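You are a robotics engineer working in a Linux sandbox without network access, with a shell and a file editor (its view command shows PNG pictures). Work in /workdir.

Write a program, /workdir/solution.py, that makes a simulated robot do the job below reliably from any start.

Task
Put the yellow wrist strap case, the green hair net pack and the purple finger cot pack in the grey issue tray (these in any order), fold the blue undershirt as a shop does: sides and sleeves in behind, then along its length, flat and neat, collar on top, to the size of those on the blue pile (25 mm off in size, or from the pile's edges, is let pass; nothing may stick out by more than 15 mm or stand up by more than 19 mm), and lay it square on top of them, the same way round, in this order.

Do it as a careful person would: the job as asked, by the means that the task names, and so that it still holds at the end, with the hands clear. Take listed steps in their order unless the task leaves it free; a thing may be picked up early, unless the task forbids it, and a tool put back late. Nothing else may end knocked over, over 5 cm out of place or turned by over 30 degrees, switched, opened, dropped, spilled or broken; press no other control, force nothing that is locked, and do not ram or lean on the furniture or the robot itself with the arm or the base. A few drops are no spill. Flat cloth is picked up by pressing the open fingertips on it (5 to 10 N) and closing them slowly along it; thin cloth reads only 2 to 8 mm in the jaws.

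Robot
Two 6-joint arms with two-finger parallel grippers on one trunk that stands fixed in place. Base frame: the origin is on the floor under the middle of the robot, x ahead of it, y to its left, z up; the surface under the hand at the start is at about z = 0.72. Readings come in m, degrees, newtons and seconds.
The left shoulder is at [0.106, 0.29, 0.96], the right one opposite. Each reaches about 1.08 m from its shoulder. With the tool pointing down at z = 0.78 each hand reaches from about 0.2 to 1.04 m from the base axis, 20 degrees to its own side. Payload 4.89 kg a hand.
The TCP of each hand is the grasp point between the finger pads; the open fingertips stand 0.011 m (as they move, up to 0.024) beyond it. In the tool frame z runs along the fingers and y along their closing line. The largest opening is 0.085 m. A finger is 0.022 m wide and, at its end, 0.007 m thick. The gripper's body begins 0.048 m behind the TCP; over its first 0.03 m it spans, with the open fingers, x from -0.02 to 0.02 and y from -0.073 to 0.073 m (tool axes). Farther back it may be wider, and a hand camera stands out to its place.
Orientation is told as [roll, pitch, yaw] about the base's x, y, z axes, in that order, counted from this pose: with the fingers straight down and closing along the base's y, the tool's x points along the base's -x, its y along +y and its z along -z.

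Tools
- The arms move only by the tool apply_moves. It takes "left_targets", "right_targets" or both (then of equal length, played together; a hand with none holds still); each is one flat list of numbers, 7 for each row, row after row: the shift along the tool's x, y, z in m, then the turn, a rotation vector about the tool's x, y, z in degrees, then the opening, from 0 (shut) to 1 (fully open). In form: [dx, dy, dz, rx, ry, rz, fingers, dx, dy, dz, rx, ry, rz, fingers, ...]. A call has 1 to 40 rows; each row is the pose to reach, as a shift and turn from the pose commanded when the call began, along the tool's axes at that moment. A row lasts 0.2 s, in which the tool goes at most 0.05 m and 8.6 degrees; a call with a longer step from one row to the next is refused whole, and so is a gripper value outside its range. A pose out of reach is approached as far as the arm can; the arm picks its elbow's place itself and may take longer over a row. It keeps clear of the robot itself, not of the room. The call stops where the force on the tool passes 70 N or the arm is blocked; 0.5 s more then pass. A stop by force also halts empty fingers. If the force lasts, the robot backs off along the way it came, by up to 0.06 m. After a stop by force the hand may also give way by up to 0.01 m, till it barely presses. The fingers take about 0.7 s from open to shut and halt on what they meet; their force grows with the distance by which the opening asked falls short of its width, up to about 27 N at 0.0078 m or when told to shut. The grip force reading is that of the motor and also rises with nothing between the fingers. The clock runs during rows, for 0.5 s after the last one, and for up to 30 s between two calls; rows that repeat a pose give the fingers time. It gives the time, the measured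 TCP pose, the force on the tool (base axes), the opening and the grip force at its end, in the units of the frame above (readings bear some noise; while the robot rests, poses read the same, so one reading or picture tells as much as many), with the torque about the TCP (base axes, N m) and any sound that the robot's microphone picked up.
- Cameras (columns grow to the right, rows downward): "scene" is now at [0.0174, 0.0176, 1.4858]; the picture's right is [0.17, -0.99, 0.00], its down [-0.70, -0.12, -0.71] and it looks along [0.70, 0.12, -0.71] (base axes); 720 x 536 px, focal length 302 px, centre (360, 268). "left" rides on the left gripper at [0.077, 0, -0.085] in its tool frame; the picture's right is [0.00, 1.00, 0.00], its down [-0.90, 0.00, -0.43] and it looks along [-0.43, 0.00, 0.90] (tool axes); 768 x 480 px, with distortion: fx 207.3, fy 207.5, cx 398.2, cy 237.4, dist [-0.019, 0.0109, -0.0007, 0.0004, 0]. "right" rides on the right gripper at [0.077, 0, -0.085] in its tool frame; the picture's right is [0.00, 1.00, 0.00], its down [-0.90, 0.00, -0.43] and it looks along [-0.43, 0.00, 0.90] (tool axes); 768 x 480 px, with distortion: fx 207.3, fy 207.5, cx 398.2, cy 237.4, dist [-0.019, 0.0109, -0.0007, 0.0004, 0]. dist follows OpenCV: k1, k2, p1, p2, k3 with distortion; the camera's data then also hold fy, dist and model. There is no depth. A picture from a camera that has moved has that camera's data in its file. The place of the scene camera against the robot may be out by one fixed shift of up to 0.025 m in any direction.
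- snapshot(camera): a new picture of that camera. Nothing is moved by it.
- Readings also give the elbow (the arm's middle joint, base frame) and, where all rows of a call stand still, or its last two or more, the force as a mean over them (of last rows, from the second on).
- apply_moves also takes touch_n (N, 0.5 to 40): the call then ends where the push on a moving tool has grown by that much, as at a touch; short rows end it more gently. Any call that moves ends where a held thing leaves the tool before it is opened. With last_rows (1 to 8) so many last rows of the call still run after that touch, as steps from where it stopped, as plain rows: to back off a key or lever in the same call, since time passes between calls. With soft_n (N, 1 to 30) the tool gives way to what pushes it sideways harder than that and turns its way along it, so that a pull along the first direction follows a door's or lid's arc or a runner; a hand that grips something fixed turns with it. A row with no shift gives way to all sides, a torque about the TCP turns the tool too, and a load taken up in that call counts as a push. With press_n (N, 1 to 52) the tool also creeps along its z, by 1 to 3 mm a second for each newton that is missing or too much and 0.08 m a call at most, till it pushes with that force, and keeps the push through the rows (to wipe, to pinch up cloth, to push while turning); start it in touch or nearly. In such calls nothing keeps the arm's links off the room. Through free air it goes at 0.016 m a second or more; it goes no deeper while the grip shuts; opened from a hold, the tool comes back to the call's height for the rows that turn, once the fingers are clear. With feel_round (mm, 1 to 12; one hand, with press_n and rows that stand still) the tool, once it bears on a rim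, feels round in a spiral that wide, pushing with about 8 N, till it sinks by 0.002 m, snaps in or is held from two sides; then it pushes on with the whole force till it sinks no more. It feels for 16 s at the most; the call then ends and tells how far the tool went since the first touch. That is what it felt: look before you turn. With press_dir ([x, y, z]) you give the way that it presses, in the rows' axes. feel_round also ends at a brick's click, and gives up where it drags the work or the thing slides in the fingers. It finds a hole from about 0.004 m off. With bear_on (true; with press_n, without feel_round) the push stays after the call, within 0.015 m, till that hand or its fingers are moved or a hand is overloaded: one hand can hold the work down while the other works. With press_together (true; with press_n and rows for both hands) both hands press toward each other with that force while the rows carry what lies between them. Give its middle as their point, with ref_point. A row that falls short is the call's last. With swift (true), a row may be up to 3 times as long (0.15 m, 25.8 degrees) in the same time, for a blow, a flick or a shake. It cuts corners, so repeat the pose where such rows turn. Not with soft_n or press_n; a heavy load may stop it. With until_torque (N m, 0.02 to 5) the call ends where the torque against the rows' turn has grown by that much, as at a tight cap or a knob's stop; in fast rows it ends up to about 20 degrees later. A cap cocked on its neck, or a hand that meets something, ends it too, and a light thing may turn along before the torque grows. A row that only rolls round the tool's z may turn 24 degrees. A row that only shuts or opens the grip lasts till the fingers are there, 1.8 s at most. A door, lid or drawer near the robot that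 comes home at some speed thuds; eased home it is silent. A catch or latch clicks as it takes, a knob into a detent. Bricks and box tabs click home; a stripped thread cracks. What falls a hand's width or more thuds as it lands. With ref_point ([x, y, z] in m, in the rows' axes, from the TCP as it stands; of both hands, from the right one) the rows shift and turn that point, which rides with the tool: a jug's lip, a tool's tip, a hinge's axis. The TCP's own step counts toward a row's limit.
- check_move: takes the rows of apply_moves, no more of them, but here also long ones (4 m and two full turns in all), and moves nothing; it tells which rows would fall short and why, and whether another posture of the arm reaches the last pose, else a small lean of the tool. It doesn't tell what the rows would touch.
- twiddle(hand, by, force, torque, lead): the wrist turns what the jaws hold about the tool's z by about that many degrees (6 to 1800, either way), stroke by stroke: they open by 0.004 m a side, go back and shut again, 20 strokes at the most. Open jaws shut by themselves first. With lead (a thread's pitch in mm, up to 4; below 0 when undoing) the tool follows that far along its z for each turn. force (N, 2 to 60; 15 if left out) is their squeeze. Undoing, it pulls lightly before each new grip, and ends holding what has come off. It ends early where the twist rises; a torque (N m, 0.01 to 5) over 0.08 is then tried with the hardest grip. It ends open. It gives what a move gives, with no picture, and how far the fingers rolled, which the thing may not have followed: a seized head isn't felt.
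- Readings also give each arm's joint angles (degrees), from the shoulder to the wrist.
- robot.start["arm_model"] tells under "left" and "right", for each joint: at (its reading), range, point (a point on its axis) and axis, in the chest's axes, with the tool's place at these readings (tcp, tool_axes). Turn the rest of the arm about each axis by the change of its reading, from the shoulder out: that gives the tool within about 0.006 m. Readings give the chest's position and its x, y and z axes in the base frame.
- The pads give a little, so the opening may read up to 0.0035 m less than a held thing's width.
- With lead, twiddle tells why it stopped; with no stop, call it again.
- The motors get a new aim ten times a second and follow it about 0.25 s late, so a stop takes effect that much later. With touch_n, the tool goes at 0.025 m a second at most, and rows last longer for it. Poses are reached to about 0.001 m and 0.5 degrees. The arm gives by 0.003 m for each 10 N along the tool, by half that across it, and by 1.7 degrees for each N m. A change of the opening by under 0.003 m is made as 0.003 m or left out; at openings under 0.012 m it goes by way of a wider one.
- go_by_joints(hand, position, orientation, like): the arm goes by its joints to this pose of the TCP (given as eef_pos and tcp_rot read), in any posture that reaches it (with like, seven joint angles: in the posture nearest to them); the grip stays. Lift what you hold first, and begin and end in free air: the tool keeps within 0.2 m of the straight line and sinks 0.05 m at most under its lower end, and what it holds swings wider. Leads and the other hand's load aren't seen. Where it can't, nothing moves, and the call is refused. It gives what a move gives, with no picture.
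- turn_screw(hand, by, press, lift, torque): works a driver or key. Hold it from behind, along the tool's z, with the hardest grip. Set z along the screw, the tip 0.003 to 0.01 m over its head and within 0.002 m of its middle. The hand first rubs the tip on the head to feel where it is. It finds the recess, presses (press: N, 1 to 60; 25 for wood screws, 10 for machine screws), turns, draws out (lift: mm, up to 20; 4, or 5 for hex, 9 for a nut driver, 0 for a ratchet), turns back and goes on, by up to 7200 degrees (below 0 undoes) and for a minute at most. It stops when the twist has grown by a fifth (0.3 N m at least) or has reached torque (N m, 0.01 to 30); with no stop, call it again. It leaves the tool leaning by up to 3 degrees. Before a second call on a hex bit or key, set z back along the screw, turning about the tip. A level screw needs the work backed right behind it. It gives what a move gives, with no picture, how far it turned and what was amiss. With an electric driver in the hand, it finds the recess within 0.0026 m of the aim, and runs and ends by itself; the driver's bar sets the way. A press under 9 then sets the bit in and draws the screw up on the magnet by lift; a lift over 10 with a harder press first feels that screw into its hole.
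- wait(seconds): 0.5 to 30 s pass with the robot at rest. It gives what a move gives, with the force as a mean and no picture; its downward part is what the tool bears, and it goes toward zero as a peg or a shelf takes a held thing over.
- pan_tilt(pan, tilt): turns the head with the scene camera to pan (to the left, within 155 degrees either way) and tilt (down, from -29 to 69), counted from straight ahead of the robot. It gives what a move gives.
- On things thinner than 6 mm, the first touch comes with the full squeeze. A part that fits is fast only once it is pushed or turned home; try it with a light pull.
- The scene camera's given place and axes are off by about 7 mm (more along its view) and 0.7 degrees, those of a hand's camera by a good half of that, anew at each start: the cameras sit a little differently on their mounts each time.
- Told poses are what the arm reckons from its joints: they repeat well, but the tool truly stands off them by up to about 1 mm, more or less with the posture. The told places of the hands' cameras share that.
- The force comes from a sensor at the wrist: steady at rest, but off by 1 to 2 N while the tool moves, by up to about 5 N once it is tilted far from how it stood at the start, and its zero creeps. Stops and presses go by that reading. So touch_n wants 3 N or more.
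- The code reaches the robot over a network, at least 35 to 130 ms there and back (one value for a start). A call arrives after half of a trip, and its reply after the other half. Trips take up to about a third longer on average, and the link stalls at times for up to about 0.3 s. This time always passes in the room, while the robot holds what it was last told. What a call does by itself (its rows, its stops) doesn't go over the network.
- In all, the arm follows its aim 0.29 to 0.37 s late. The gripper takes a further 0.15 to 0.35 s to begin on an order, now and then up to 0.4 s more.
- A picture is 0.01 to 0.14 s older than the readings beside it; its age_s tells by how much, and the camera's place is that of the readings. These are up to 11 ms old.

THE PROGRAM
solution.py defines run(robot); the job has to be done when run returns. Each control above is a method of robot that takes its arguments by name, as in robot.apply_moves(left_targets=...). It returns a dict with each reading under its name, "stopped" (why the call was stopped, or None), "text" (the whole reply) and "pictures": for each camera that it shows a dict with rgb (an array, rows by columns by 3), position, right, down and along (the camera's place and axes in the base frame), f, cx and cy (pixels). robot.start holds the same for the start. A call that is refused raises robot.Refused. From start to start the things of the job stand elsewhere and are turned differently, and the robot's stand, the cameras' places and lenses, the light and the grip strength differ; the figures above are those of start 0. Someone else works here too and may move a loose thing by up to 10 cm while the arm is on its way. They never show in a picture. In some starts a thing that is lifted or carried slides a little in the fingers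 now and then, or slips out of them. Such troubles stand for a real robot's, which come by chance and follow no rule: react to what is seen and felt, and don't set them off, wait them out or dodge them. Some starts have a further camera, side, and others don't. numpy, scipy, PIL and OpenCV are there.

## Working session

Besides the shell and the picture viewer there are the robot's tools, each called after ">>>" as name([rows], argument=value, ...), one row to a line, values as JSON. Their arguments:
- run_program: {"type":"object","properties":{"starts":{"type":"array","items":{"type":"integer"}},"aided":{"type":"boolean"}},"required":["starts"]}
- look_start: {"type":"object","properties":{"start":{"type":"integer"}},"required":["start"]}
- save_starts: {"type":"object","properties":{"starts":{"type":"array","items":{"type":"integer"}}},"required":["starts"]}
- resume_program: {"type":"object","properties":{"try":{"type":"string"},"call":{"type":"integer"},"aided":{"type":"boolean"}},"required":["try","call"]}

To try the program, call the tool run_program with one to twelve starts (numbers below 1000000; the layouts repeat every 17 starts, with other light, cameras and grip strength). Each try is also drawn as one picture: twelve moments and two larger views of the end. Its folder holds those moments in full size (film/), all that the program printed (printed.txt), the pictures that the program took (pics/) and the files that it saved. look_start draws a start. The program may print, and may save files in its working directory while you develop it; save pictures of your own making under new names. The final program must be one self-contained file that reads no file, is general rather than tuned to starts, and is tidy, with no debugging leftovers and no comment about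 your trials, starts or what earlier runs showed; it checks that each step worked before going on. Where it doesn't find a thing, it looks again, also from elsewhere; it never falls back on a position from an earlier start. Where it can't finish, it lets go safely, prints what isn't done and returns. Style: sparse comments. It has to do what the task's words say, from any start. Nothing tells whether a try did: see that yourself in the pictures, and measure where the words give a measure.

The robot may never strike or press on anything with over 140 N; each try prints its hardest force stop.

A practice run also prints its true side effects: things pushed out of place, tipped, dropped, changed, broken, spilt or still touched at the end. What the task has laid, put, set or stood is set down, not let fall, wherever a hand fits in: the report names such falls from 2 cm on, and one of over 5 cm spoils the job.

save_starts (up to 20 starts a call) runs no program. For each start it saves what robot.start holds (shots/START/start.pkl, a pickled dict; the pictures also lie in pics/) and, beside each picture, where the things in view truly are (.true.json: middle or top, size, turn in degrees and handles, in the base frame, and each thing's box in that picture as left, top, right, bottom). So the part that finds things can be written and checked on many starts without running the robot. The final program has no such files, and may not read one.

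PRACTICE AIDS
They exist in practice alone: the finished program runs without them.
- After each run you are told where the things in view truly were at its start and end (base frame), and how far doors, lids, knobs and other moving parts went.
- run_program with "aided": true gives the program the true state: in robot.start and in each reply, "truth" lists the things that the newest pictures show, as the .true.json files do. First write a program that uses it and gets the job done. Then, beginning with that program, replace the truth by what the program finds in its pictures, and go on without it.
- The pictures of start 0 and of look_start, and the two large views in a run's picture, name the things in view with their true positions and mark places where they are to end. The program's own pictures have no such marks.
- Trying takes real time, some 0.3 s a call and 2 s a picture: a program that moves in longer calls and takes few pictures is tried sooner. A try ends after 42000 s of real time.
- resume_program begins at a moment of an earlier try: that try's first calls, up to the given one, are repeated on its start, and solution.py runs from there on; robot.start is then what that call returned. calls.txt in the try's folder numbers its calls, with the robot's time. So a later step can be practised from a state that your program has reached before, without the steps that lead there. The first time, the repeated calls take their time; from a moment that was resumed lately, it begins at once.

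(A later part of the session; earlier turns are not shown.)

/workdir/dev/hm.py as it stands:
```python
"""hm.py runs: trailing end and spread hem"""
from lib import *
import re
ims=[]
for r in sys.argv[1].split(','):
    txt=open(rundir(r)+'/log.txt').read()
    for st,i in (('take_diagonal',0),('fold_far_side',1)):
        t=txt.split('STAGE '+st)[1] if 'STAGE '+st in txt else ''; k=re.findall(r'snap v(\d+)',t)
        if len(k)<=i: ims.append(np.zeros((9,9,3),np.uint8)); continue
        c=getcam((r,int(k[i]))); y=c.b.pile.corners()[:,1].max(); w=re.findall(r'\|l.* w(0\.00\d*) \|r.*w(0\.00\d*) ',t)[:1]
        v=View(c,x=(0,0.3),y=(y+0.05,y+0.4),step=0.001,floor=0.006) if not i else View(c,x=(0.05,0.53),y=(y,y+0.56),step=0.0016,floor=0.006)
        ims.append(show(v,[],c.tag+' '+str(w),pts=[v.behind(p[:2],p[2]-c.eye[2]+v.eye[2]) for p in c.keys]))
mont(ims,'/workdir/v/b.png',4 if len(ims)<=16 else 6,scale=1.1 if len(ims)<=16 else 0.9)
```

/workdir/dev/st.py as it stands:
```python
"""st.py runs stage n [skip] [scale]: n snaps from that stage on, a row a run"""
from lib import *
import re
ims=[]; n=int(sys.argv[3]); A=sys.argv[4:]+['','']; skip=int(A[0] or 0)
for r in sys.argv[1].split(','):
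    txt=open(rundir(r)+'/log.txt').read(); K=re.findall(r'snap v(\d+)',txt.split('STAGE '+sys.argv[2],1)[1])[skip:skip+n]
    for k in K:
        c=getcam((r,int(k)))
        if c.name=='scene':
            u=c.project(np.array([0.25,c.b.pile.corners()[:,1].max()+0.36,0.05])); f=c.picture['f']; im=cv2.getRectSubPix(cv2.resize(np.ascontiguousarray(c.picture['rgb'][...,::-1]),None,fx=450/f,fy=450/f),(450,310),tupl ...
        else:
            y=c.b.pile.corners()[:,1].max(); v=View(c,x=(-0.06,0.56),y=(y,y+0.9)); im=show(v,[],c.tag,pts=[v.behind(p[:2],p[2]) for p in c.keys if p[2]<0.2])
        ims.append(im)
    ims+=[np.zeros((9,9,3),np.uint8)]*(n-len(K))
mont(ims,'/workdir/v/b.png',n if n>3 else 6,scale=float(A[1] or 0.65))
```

```bash
cd /workdir/dev && for r in 063_52 063_51 063_53 063_46 063_59 063_40 063_45 063_55 063_58; do echo == $r; awk '/STAGE take_diagonal/{f=1} /STAGE take_neck/{if(f)exit} f' ../runs/${r%_*}_start${r#*_}/log.txt | cut -c1-230; done | head -120
```

```text
== 063_52
STAGE take_diagonal t 141.2 None
#66 [617s t=143.0] 5 |l [0.2,0.311,0.393] F[0.4,0.0,-0.6] w0.0072 |r [0.159,-0.128,0.289] F[0.0,0.2,0.2] w0.0851 
  snap v039 right [[0.239, 0.283, 0.004], [0.124, 0.211, 0.001], [0.128, 0.061, 0.001], [0.217, 0.319, 0.358], [0.221, 0.231, 0.06]] top 1.115
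#67 [797s t=146.9] 15 |l [0.2,0.31,0.394] F[-0.2,0.5,-0.9] w0.0072 |r [0.125,0.079,0.025] F[-0.4,-1.4,4.0] w0.0072 
#68 [903s t=150.4] 13 |l [0.12,0.24,0.544] F[-0.2,-1.2,-1.5] w0.0072 |r [0.12,-0.339,0.544] F[-0.2,1.8,-1.0] w0.0072 
#69 [947s t=152.0] 3 touch_n=3 |l [0.121,0.255,0.544] F[0.3,-2.6,-1.6] w0.0072 |r [0.12,-0.353,0.544] F[0.4,3.1,-0.5] w0.0076 STOP  row 1 (left hand): the force on the tool changed by as much
#70 [1084s t=156.7] 20 |l [0.438,0.321,0.184] F[-0.3,-1.4,-0.5] w0.0072 |r [0.439,-0.272,0.185] F[0.3,1.4,-0.1] w0.0072 
  snap v040 scene [[0.137, 0.36, 0.011], [0.037, -0.106, 0.013], [0.452, -0.279, 0.159], [0.454, 0.33, 0.146], [0.434, -0.021, 0.028]] top 0.916 P0.354,-0.526,-91 P0.370,-0.526,-89 P0.366,-0.523,-92
#71 [1213s t=160.9] 11 |l [0.437,0.321,0.183] F[0.3,0.2,-1.0] w0.0072 |r [0.16,-0.131,0.29] F[-0.2,0.6,0.0] w0.0851 
  snap v041 right [[0.109, 0.37, 0.01], [0.062, -0.108, 0.013], [0.361, -0.199, 0.028], [0.454, 0.331, 0.149], [0.428, 0.027, 0.002]] top 0.899
#72 [1301s t=164.8] 15 |l [0.437,0.321,0.183] F[0.0,-0.3,-0.7] w0.0072 |r [0.082,-0.088,0.024] F[0.3,0.5,-0.1] w0.0027 
#73 [1378s t=168.8] 12 |l [0.12,0.242,0.544] F[-0.3,-0.4,-1.3] w0.0072 |r [0.12,-0.341,0.544] F[0.1,0.5,-1.0] w0.0027 
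#74 [1437s t=171.9] 3 touch_n=3 |l [0.12,0.295,0.543] F[-0.4,-2.2,-2.0] w0.0072 |r [0.12,-0.394,0.544] F[0.1,2.6,-0.5] w0.0027 STOP  row 3 (right hand): the force on the tool changed by as muc
#75 [1538s t=176.8] 20 |l [0.438,0.32,0.182] F[-0.2,-0.6,-0.9] w0.0072 |r [0.439,-0.354,0.184] F[-0.1,1.8,-0.5] w0.0027 
  snap v042 scene [[0.283, 0.007, 0.012], [0.434, -0.355, 0.172], [0.11, -0.11, 0.006], [0.454, 0.33, 0.15], [0.236, 0.243, 0.002]] top 0.9 P0.354,-0.526,-91 P0.370,-0.526,-89 P0.366,-0.523,-92
#76 [1611s t=180.6] 7 |l [0.418,0.22,0.177] F[0.2,0.3,-0.8] w0.0353 |r [0.439,-0.354,0.184] F[-0.3,0.6,-0.5] w0.0027 
== 063_51
STAGE take_diagonal t 148.5 None
#72 [642s t=151.2] 6 |l [0.197,0.385,0.393] F[-0.6,0.3,-0.1] w0.0068 |r [0.159,-0.054,0.291] F[0.1,1.1,0.2] w0.0853 
  snap v045 right [[0.223, 0.347, 0.019], [0.151, 0.291, 0.001], [0.123, 0.148, 0.001], [0.212, 0.4, 0.349], [0.18, 0.318, 0.064]] top 1.123
#73 [788s t=155.1] 15 |l [0.198,0.386,0.393] F[-0.3,-0.2,0.1] w0.0068 |r [0.137,0.167,0.026] F[0.4,1.7,4.4] w0.0073 
#74 [890s t=158.9] 14 |l [0.118,0.287,0.544] F[-0.6,-3.0,-0.3] w0.0068 |r [0.12,-0.29,0.546] F[-0.0,3.6,-0.4] w0.0073 
#75 [939s t=160.5] 3 touch_n=3 |l [0.118,0.299,0.544] F[-0.2,-4.4,-1.1] w0.0068 |r [0.119,-0.304,0.546] F[-0.1,5.1,-0.4] w0.0068 STOP  row 1 (left hand): the force on the tool changed by as much
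#76 [1079s t=165.3] 20 |l [0.428,0.399,0.18] F[-0.8,-2.3,0.5] w0.0065 |r [0.433,-0.19,0.182] F[1.3,4.6,-0.1] w0.0068 
  snap v046 scene [[0.127, 0.394, 0.011], [0.063, -0.062, 0.01], [0.443, -0.192, 0.157], [0.459, 0.415, 0.14], [0.458, 0.076, 0.009]] top 0.899 P0.335,-0.495,-108 P0.348,-0.497,-107 P0.343,-0.487,-109
#77 [1205s t=169.4] 11 |l [0.429,0.399,0.18] F[-1.1,1.0,0.8] w0.0065 |r [0.161,-0.054,0.289] F[-0.0,0.7,0.6] w0.0853 
  snap v047 right [[0.103, 0.403, 0.011], [0.088, -0.059, 0.01], [0.349, -0.127, 0.001], [0.461, 0.419, 0.143], [0.484, 0.121, 0.002]] top 0.893
#78 [1296s t=173.2] 15 |l [0.429,0.399,0.18] F[-0.4,0.3,0.2] w0.0065 |r [0.106,-0.036,0.025] F[-0.4,0.9,3.7] w0.0036 
#79 [1368s t=177.1] 12 |l [0.121,0.291,0.542] F[-0.3,-0.2,-0.3] w0.006 |r [0.122,-0.292,0.542] F[-0.6,0.2,-0.1] w0.0031 
#80 [1425s t=180.2] 3 touch_n=3 |l [0.121,0.344,0.543] F[-0.6,-1.8,-0.8] w0.006 |r [0.122,-0.344,0.542] F[-0.0,2.2,-0.1] w0.0036 STOP  row 3 (right hand): the force on the tool changed by as muc
#81 [1548s t=185.8] 20 |l [0.428,0.397,0.182] F[-0.8,-1.3,1.6] w0.0057 |r [0.433,-0.275,0.183] F[0.4,2.4,0.5] w0.0031 
  snap v048 scene [[0.296, 0.078, 0.009], [0.435, -0.276, 0.169], [0.117, -0.035, 0.004], [0.46, 0.423, 0.151], [0.238, 0.321, 0.002]] top 0.901 P0.335,-0.495,-108 P0.348,-0.497,-107 P0.343,-0.487,-109
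#82 [1593s t=188.1] 7 |l [0.412,0.299,0.179] F[-0.0,0.4,0.4] w0.0348 |r [0.433,-0.276,0.184] F[0.2,1.3,0.4] w0.0031 
== 063_53
STAGE take_diagonal t 126.7 None
#60 [587s t=128.8] 6 |l [0.19,0.462,0.392] F[0.4,0.2,-1.1] w0.007 |r [0.159,0.023,0.291] F[0.0,-0.1,-0.9] w0.0851 
  snap v036 right [[0.232, 0.453, 0.002], [0.178, 0.286, 0.001], [0.129, 0.19, 0.003], [0.211, 0.469, 0.362], [0.264, 0.388, 0.058]] top 1.11
#61 [747s t=132.8] 15 |l [0.19,0.461,0.391] F[0.6,-0.3,-0.9] w0.007 |r [0.119,0.224,0.025] F[0.0,-2.2,-0.6] w0.0037 
#62 [852s t=136.5] 14 |l [0.12,0.332,0.544] F[0.0,-1.2,-0.7] w0.007 |r [0.12,-0.25,0.545] F[-0.3,0.7,-1.2] w0.0037 
#63 [898s t=138.4] 3 touch_n=3 |l [0.121,0.351,0.544] F[-0.2,-2.4,-1.1] w0.007 |r [0.12,-0.269,0.545] F[-1.0,2.5,-0.1] w0.0037 STOP  row 1 (left hand): the force on the tool changed by as much
#64 [1052s t=144.2] 20 |l [0.434,0.465,0.182] F[0.4,-0.9,-0.9] w0.0067 |r [0.431,-0.131,0.182] F[0.2,0.1,-0.2] w0.0037 
  snap v037 scene [[0.122, 0.502, 0.013], [0.041, 0.032, 0.012], [0.464, -0.134, 0.173], [0.446, 0.48, 0.148], [0.456, 0.135, 0.02]] top 0.901 P0.279,-0.404,-102 P0.295,-0.411,-101 P0.289,-0.402,-103
#65 [1161s t=148.0] 11 |l [0.434,0.465,0.182] F[0.5,-0.2,-0.9] w0.0067 |r [0.158,0.024,0.29] F[0.1,-0.8,0.1] w0.0851 
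  snap v038 right [[0.099, 0.51, 0.012], [0.066, 0.03, 0.012], [0.376, -0.004, 0.033], [0.448, 0.48, 0.149], [0.494, 0.18, 0.006]] top 0.895
#66 [1285s t=152.7] 15 |l [0.434,0.465,0.182] F[0.3,-0.1,-1.4] w0.0067 |r [0.081,0.051,0.024] F[-0.4,-1.9,0.5] w0.0033 
#67 [1357s t=156.4] 13 |l [0.12,0.332,0.545] F[0.4,-0.5,-1.2] w0.007 |r [0.119,-0.248,0.544] F[0.1,-0.2,-0.4] w0.0033 
#68 [1405s t=159.3] 3 touch_n=3 |l [0.12,0.378,0.544] F[0.1,-1.6,-0.9] w0.007 |r [0.12,-0.294,0.544] F[0.0,2.0,0.0] w0.0033 STOP  row 2 (right hand): the force on the tool changed by as muc
#69 [1512s t=164.2] 20 |l [0.434,0.465,0.181] F[0.7,-0.3,-1.2] w0.007 |r [0.432,-0.183,0.182] F[0.3,0.6,-0.8] w0.0033 
  snap v039 scene [[0.254, 0.166, 0.006], [0.436, -0.183, 0.168], [0.088, 0.047, 0.007], [0.448, 0.48, 0.15], [0.217, 0.401, 0.002]] top 0.896 P0.279,-0.404,-102 P0.295,-0.411,-101 P0.289,-0.402,-103
#70 [1561s t=166.6] 7 |l [0.41,0.371,0.178] F[-0.1,-0.2,-0.9] w0.0352 |r [0.432,-0.183,0.183] F[0.1,0.1,-1.4] w0.0033 
== 063_46
STAGE take_diagonal t 126.7 None
#58 [514s t=128.4] 5 |l [0.202,0.319,0.394] F[0.6,-0.2,-0.6] w0.006 |r [0.159,-0.12,0.289] F[0.8,0.1,-0.1] w0.0852 
  snap v035 right [[0.237, 0.283, 0.012], [0.19, 0.214, 0.001], [0.135, 0.12, 0.001], [0.211, 0.333, 0.364], [0.221, 0.255, 0.06]] top 1.117
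#59 [685s t=132.5] 15 |l [0.202,0.319,0.394] F[0.2,0.2,-1.3] w0.006 |r [0.131,0.088,0.024] F[-0.6,1.2,3.5] w0.0048 
#60 [790s t=135.8] 13 |l [0.123,0.246,0.545] F[0.7,-2.6,-1.1] w0.006 |r [0.119,-0.33,0.544] F[0.2,2.7,-0.7] w0.0048 
#61 [826s t=137.4] 3 touch_n=3 |l [0.122,0.256,0.546] F[-0.2,-4.2,-0.9] w0.006 |r [0.119,-0.34,0.545] F[0.9,3.4,-1.4] w0.0048 STOP  row 1 (right hand): the force on the tool changed by as muc
#62 [945s t=142.2] 20 |l [0.438,0.332,0.183] F[-0.5,-2.4,-0.6] w0.006 |r [0.439,-0.252,0.184] F[0.0,2.1,-0.5] w0.0048 
  snap v036 scene [[0.146, 0.372, 0.002], [0.037, -0.092, 0.012], [0.43, -0.27, 0.131], [0.448, 0.345, 0.147], [0.446, -0.004, 0.02]] top 0.901 P0.293,-0.564,-71 P0.306,-0.568,-69 P0.299,-0.562,-72
#63 [1059s t=146.4] 11 |l [0.438,0.332,0.182] F[0.1,-0.9,-1.3] w0.006 |r [0.161,-0.122,0.289] F[0.2,-0.1,0.7] w0.0852 
  snap v037 right [[0.118, 0.382, 0.002], [0.06, -0.094, 0.012], [0.334, -0.186, 0.028], [0.45, 0.346, 0.15], [0.492, 0.043, 0.002]] top 0.895
#64 [1182s t=150.7] 15 |l [0.438,0.331,0.182] F[-0.8,-0.6,-0.9] w0.006 |r [0.078,-0.072,0.023] F[-0.1,0.9,2.3] w0.0028 
#65 [1274s t=154.7] 12 |l [0.122,0.251,0.543] F[0.5,-1.4,-0.9] w0.006 |r [0.122,-0.331,0.543] F[0.4,0.5,-0.6] w0.0028 
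#66 [1326s t=157.7] 3 touch_n=3 |l [0.122,0.3,0.543] F[0.7,-2.4,-0.9] w0.006 |r [0.123,-0.381,0.543] F[0.6,1.8,-0.9] w0.0028 STOP  row 2 (right hand): the force on the tool changed by as muc
#67 [1442s t=163.4] 20 |l [0.437,0.331,0.183] F[0.4,-2.1,-0.7] w0.006 |r [0.437,-0.336,0.184] F[0.7,1.4,-1.0] w0.0028 
  snap v038 scene [[0.277, 0.023, 0.006], [0.432, -0.337, 0.174], [0.107, -0.094, 0.009], [0.45, 0.345, 0.152], [0.231, 0.262, 0.002]] top 0.897 P0.293,-0.564,-71 P0.306,-0.568,-69 P0.299,-0.562,-72
#68 [1517s t=167.3] 7 |l [0.418,0.231,0.176] F[0.8,-0.3,0.5] w0.0348 |r [0.437,-0.337,0.185] F[0.6,0.6,-0.6] w0.0028 
== 063_59
STAGE take_diagonal t 114.9 None
#53 [516s t=117.0] 6 |l [0.2,0.402,0.394] F[0.4,-0.4,-1.0] w0.005 |r [0.159,-0.038,0.289] F[-0.4,-0.8,-0.4] w0.0851 
  snap v034 right [[0.212, 0.431, 0.002], [0.128, 0.278, 0.002], [0.154, 0.159, 0.001], [0.215, 0.413, 0.351], [0.202, 0.354, 0.067]] top 1.123
#54 [719s t=121.7] 15 |l [0.2,0.402,0.395] F[-0.1,0.5,-1.1] w0.005 |r [0.17,0.15,0.025] F[-3.1,-3.0,4.3] w0.0063 
#55 [822s t=125.1] 13 |l [0.12,0.329,0.544] F[-0.6,-2.1,-1.5] w0.005 |r [0.12,-0.248,0.544] F[0.1,2.5,0.0] w0.0069 
#56 [862s t=126.7] 3 touch_n=3 |l [0.119,0.34,0.546] F[-0.2,-3.7,-0.8] w0.0043 |r [0.12,-0.259,0.544] F[0.0,3.7,-0.4] w0.0069 STOP  row 1 (left hand): the force on the tool changed by as much
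#57 [994s t=131.5] 20 |l [0.441,0.416,0.183] F[-0.6,-1.9,-0.7] w0.0043 |r [0.44,-0.172,0.184] F[-0.6,1.9,-0.8] w0.0069 
  snap v035 scene [[0.145, 0.441, 0.015], [0.052, -0.016, 0.015], [0.423, -0.173, 0.162], [0.455, 0.424, 0.136], [0.425, 0.082, 0.02]] top 0.913 P0.360,-0.480,-108 P0.373,-0.481,-107 P0.369,-0.471,-109
#58 [1147s t=136.2] 11 |l [0.441,0.415,0.184] F[-0.4,0.0,-1.0] w0.0043 |r [0.16,-0.039,0.289] F[-0.3,-0.5,0.1] w0.0851 
  snap v036 right [[0.118, 0.451, 0.014], [0.081, -0.018, 0.015], [0.324, -0.096, 0.016], [0.456, 0.425, 0.139], [0.416, 0.129, 0.002]] top 0.899
#59 [1261s t=140.3] 15 |l [0.441,0.415,0.183] F[-0.1,0.4,-0.5] w0.0043 |r [0.098,0.002,0.024] F[-1.4,-1.4,1.3] w0.0026 
#60 [1329s t=143.5] 12 |l [0.12,0.333,0.542] F[0.1,0.1,-1.1] w0.005 |r [0.121,-0.248,0.543] F[-0.1,0.0,-0.2] w0.0026 
#61 [1387s t=146.5] 3 touch_n=3 |l [0.121,0.381,0.542] F[-0.1,-2.2,-1.5] w0.005 |r [0.121,-0.297,0.544] F[0.1,1.1,-0.5] w0.0026 STOP  row 2 (left hand): the force on the tool changed by as much
#62 [1501s t=151.3] 20 |l [0.44,0.413,0.184] F[-0.4,-1.3,-1.1] w0.005 |r [0.44,-0.25,0.183] F[-0.4,0.5,-0.1] w0.0026 
  snap v037 scene [[0.275, 0.11, 0.006], [0.439, -0.25, 0.17], [0.103, -0.005, 0.009], [0.454, 0.425, 0.142], [0.232, 0.346, 0.002]] top 0.9 P0.360,-0.480,-108 P0.373,-0.481,-107 P0.369,-0.471,-109
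#63 [1556s t=154.1] 7 |l [0.42,0.314,0.178] F[-0.3,0.4,-0.5] w0.0347 |r [0.44,-0.25,0.183] F[-0.4,0.0,-0.4] w0.0026 
== 063_40
STAGE take_diagonal t 112.9 None
#53 [502s t=114.8] 6 |l [0.199,0.428,0.395] F[0.0,0.4,-0.5] w0.0063 |r [0.159,-0.011,0.289] F[0.2,0.2,-0.3] w0.0851 
  snap v034 right [[0.229, 0.379, 0.009], [0.205, 0.273, 0.001], [0.158, 0.199, 0.001], [0.214, 0.44, 0.359], [0.255, 0.354, 0.059]] top 1.114
#54 [701s t=119.5] 15 |l [0.199,0.429,0.394] F[-0.0,-0.1,-0.4] w0.0063 |r [0.131,0.208,0.024] F[1.1,-2.2,3.0] w0.0044 
#55 [807s t=122.9] 14 |l [0.119,0.326,0.544] F[-0.2,-1.4,-1.0] w0.0063 |r [0.119,-0.253,0.544] F[0.1,1.9,-1.3] w0.0044 
#56 [844s t=124.3] 3 touch_n=3 |l [0.119,0.337,0.544] F[-0.1,-2.4,-0.9] w0.0063 |r [0.12,-0.265,0.543] F[0.0,3.4,-1.1] w0.0044 STOP  row 1 (right hand): the force on the tool changed by as muc
#57 [972s t=129.0] 20 |l [0.435,0.438,0.186] F[-0.5,-0.9,0.6] w0.0063 |r [0.44,-0.148,0.186] F[-0.6,1.4,0.2] w0.0044 
  snap v035 scene [[0.135, 0.48, 0.003], [0.041, 0.008, 0.011], [0.466, -0.16, 0.153], [0.45, 0.455, 0.155], [0.455, 0.101, 0.028]] top 0.909 P0.372,-0.415,-87 P0.387,-0.410,-86 P0.381,-0.408,-89
#58 [1082s t=132.8] 11 |l [0.435,0.438,0.184] F[-0.0,-0.1,-0.1] w0.0063 |r [0.16,-0.013,0.29] F[-0.3,0.3,-0.6] w0.0851 
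  snap v036 right [[0.111, 0.488, 0.002], [0.063, 0.006, 0.011], [0.383, -0.077, 0.033], [0.451, 0.455, 0.158], [0.445, 0.14, 0.001]] top 0.898
#59 [1199s t=136.6] 15 |l [0.435,0.438,0.185] F[-0.3,0.1,0.3] w0.0063 |r [0.081,0.028,0.024] F[1.4,-0.8,0.4] w0.003 
#60 [1280s t=139.8] 13 |l [0.12,0.327,0.544] F[0.5,-0.4,-1.5] w0.0063 |r [0.119,-0.253,0.545] F[-0.5,0.5,-1.5] w0.003 
#61 [1338s t=143.0] 3 touch_n=3 |l [0.12,0.381,0.544] F[-0.1,-1.8,-0.8] w0.0063 |r [0.12,-0.308,0.545] F[-0.1,2.1,-0.7] w0.003 STOP  row 3 (left hand): the force on the tool changed by as much
#62 [1439s t=147.7] 20 |l [0.435,0.437,0.184] F[-0.3,-0.8,0.3] w0.0063 |r [0.44,-0.235,0.185] F[-0.1,1.4,-0.7] w0.003 
  snap v037 scene [[0.284, 0.13, 0.006], [0.437, -0.236, 0.173], [0.111, 0.015, 0.008], [0.451, 0.454, 0.158], [0.243, 0.365, 0.002]] top 0.9 P0.372,-0.415,-87 P0.387,-0.410,-86 P0.381,-0.408,-89
#63 [1496s t=150.5] 7 |l [0.421,0.338,0.178] F[-0.3,0.4,-0.3] w0.0352 |r [0.44,-0.236,0.184] F[-0.3,0.5,-0.8] w0.003 
== 063_45
STAGE take_diagonal t 115.4 None
#53 [542s t=117.4] 6 |l [0.196,0.445,0.393] F[-0.1,0.3,-0.9] w0.0069 |r [0.159,0.005,0.288] F[-1.1,-1.7,-0.2] w0.0851 
  snap v034 right [[0.235, 0.412, 0.004], [0.2, 0.258, 0.002], [0.154, 0.188, 0.001], [0.208, 0.45, 0.358], [0.272, 0.378, 0.059]] top 1.111
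#54 [716s t=121.3] 15 |l [0.196,0.445,0.393] F[0.2,-0.0,-0.9] w0.0069 |r [0.067,0.295,0.025] F[-1.2,-2.1,3.5] w0.0055 
#55 [834s t=125.1] 15 |l [0.12,0.325,0.545] F[-0.1,-4.1,-1.1] w0.0069 |r [0.119,-0.253,0.544] F[-1.4,3.4,-0.5] w0.006 
#56 [873s t=126.7] 3 touch_n=3 |l [0.12,0.335,0.546] F[0.4,-4.9,-1.0] w0.0069 |r [0.118,-0.263,0.543] F[-0.8,4.4,-0.4] w0.006 STOP  row 1 (left hand): the force on the tool changed by as much
#57 [1008s t=131.4] 20 |l [0.424,0.456,0.177] F[0.1,-2.6,-1.1] w0.0064 |r [0.44,-0.128,0.185] F[-0.8,3.0,-0.4] w0.006 
  snap v035 scene [[0.256, 0.21, 0.011], [0.462, -0.115, 0.025], [0.257, -0.09, 0.011], [0.449, 0.465, 0.147], [0.292, 0.282, 0.002]] top 0.917 P0.331,-0.435,-72 P0.344,-0.438,-71 P0.337,-0.431,-74
#58 [1087s t=134.3] 8 |l [0.419,0.358,0.173] F[0.3,-0.0,-0.7] w0.0357 |r [0.441,-0.129,0.184] F[-0.7,0.2,-0.8] w0.0055 
== 063_55
STAGE take_diagonal t 112.0 None
#51 [549s t=113.8] 5 |l [0.2,0.347,0.394] F[-0.7,0.2,-0.9] w0.004 |r [0.159,-0.093,0.29] F[0.3,1.0,0.6] w0.0851 
  snap v032 right [[0.248, 0.36, 0.002], [0.112, 0.209, 0.001], [0.177, 0.086, 0.001], [0.2, 0.368, 0.366], [0.189, 0.287, 0.071]] top 1.12
#52 [731s t=117.7] 15 |l [0.2,0.346,0.394] F[-0.5,0.0,-0.2] w0.004 |r [0.111,0.158,0.027] F[-1.3,-0.8,6.6] w0.0072 
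#53 [885s t=121.3] 14 |l [0.119,0.271,0.545] F[-0.9,-15.7,0.0] w0.004 |r [0.119,-0.298,0.545] F[-0.2,16.2,-0.9] w0.0072 
#54 [971s t=122.5] 3 touch_n=3 |l [0.119,0.27,0.545] F[-0.6,-14.1,-0.3] w0.004 |r [0.118,-0.298,0.545] F[1.0,14.3,-0.3] w0.0072 STOP  row 1 (right hand): the force on the tool changed by as muc
#55 [1059s t=123.7] 3 touch_n=3 |l [0.12,0.268,0.545] F[-0.9,-12.8,-1.4] w0.004 |r [0.118,-0.296,0.546] F[0.1,12.0,-0.1] w0.0072 STOP  row 1 (right hand): the force on the tool changed by as muc
```

```bash
cd /workdir/dev && python st.py 063_52,063_51,063_53,063_46,063_59 take_diagonal 4 0 0.8
```

```text
(no output)
```

View /workdir/v/b.png

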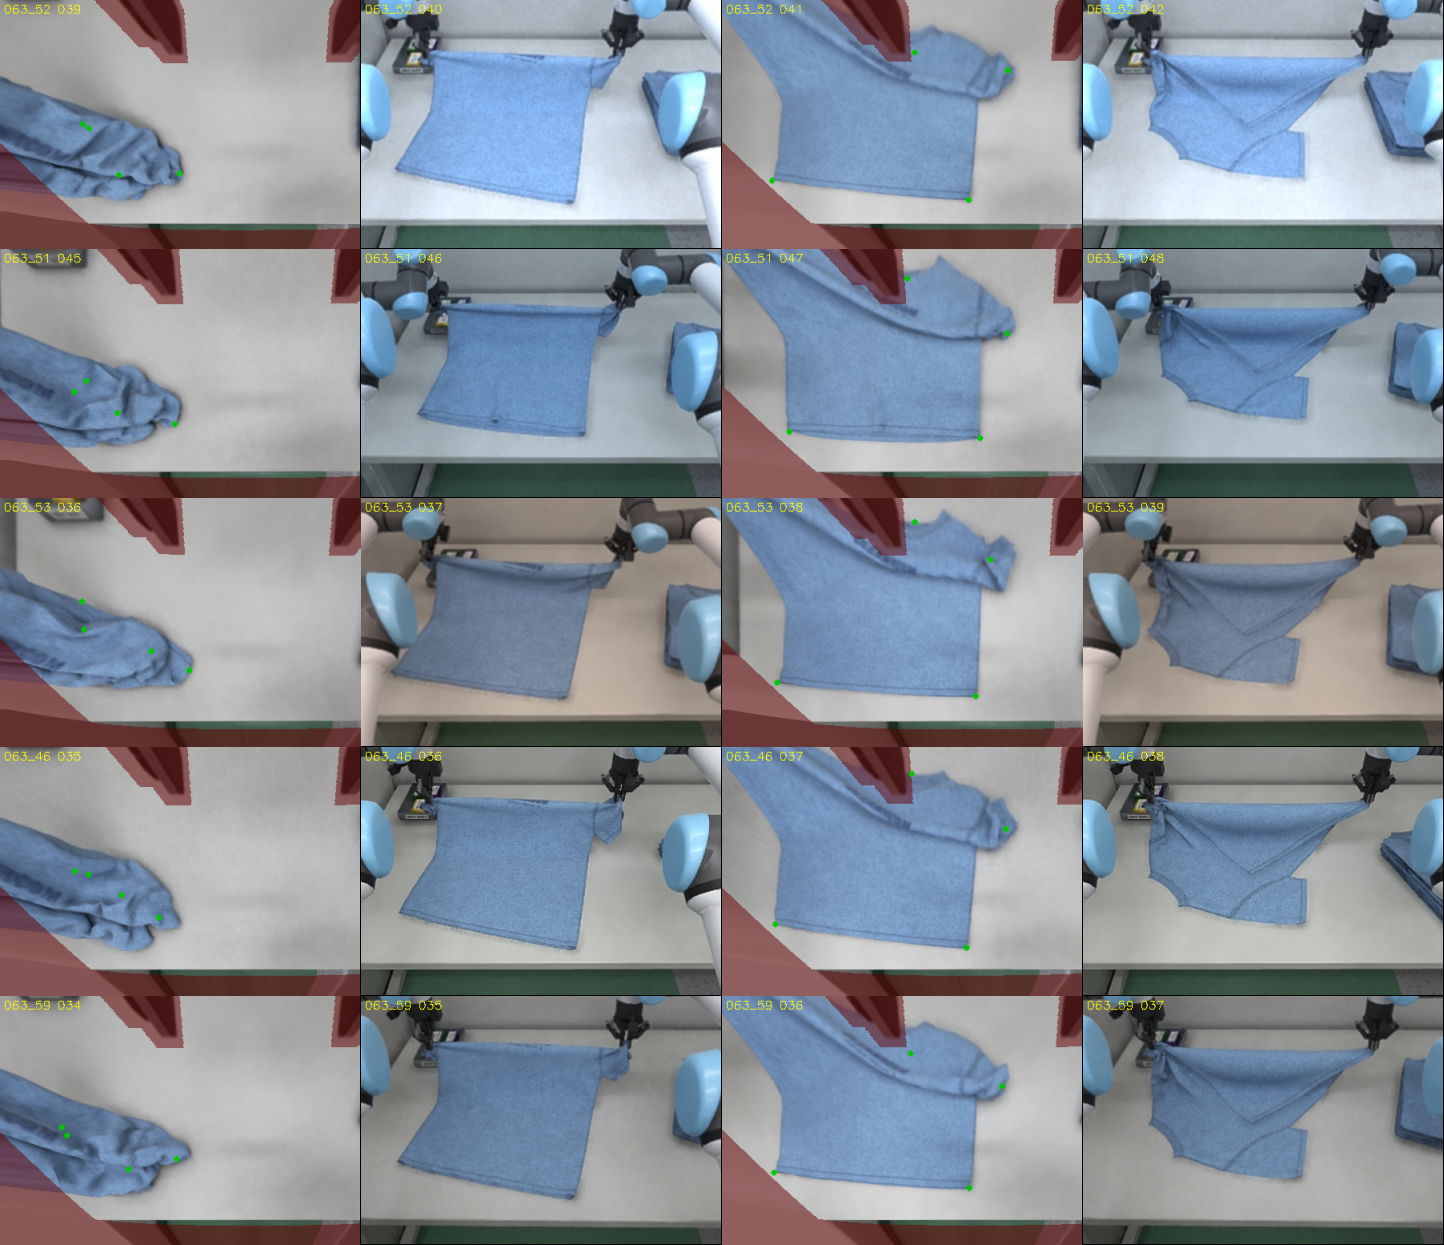

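```bash
cd /workdir/dev && python hm.py 062_40,062_42,062_43,062_44,062_49,062_50,062_52,062_56 && cp ../v/b.png ../v/c.png
```

```text
(no output)
```

View /workdir/v/c.png

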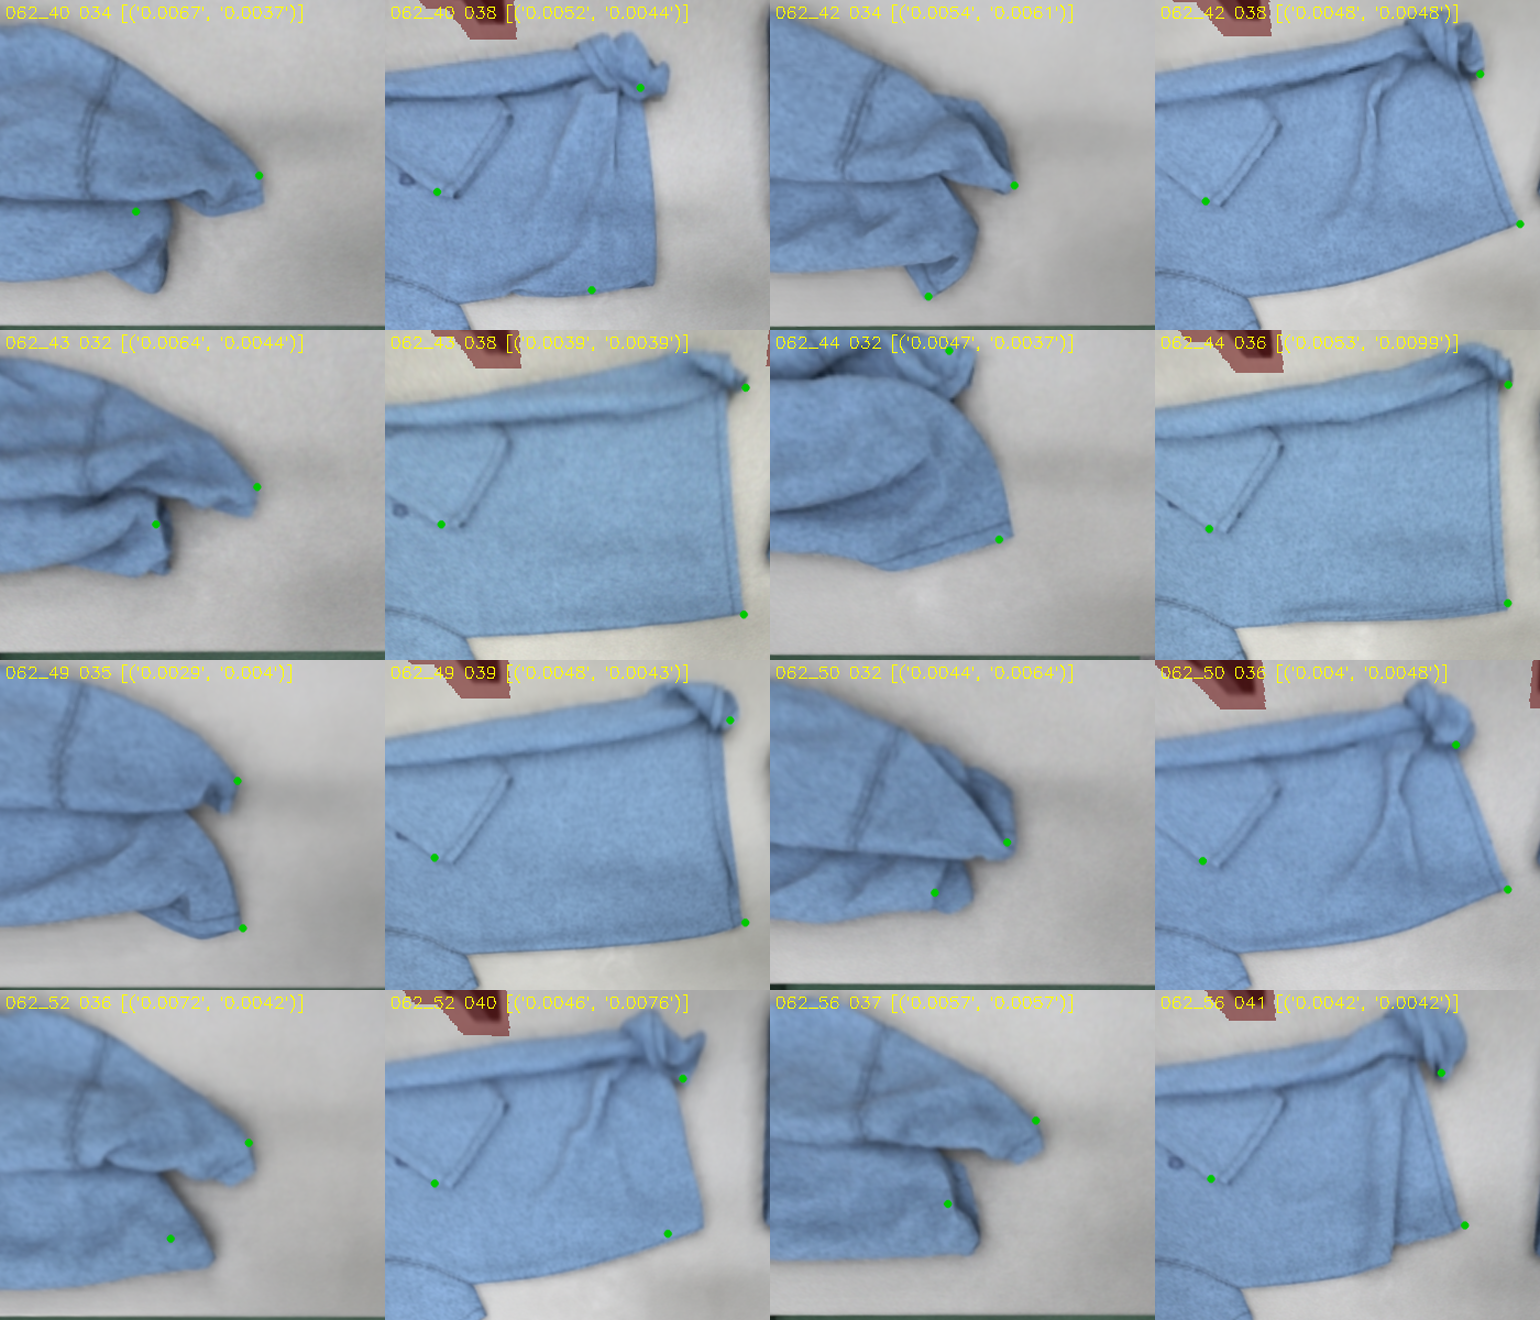

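```bash
cd /workdir/dev && python st.py 063_45,063_55,063_58,062_40,062_52 take_diagonal 4 0 0.8; cat lib.py | head -60
```

```text
import glob,pickle,json,time,sys
from mont import mont
exec(''.join(open(f).read() for f in sorted(glob.glob('/workdir/parts/?_*.py'))))
def start(s): return pickle.load(open(f'/workdir/shots/{s}/start.pkl','rb'))
def truth(s): return {t['name']:t for c in ('left','right','scene') for t in json.load(open(f'/workdir/shots/{s}/pics/000_{c}.true.json'))['things']}
def R(st): return type('R',(),{'start':st})
def show(v,polys=(),label='',mask=None,scale=1,pts=()):
    im=(v.rgb*190).clip(0,255).astype(np.uint8)[...,::-1].copy(); im[~v.seen]=im[~v.seen]//2+np.uint8([0,0,50])
    if mask is not None: im[mask&grown(~mask,1)]=(0,255,255)
    im=cv2.resize(im,None,fx=scale,fy=scale,interpolation=cv2.INTER_AREA if scale<1 else cv2.INTER_CUBIC); c=lambda p:((((np.array(p)-v.corner)/v.step+0.5)*scale-0.5)*8).astype(np.int32)
    for p in polys: cv2.polylines(im,[c(p)],True,(0,0,255),1,cv2.LINE_AA,3)
    for p in pts: cv2.circle(im,tuple(c(p[:2]).tolist()),24,(0,200,0),-1,cv2.LINE_AA,3)
    im=im.transpose(1,0,2)[::-1,::-1].copy()
    for i,l in enumerate(str(label).split('\n')): cv2.putText(im,l,(4,16+16*i),0,0.5,(0,255,255),1)
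    return im
exec(open('/workdir/parts/dbg.py').read())
def rundir(r): return sorted(glob.glob(f'/workdir/runs/{r}*'))[-1] if '_' not in str(r) else '/workdir/runs/'+r.replace('_','_start')
def snaps(r): return sorted(glob.glob(rundir(r)+'/v???.pkl'))
def getcam(f):
    if isinstance(f,tuple): f=f'{rundir(f[0])}/v{f[1]:03d}.pkl'
    d=pickle.load(open(f,'rb')); b=restore(Bench.__new__(Bench),R(d['reading']),d); p=dict(d['pic'],rgb=cv2.imread(f[:-3]+'png')[...,::-1])
    c=Camera(b.arms,d['name'],p,*b.mount.get(d['name'],())); c.b=b; c.d=d; c.T={t['name']:t for t in d['truth'] or []}; c.tag=f.split('/')[-2].replace('start','')+' '+f[-7:-4]
    t=c.T.get('blue undershirt'); c.keys=b.arms.local(t['own_corners']+[t['neck']]) if t else []; return c
```

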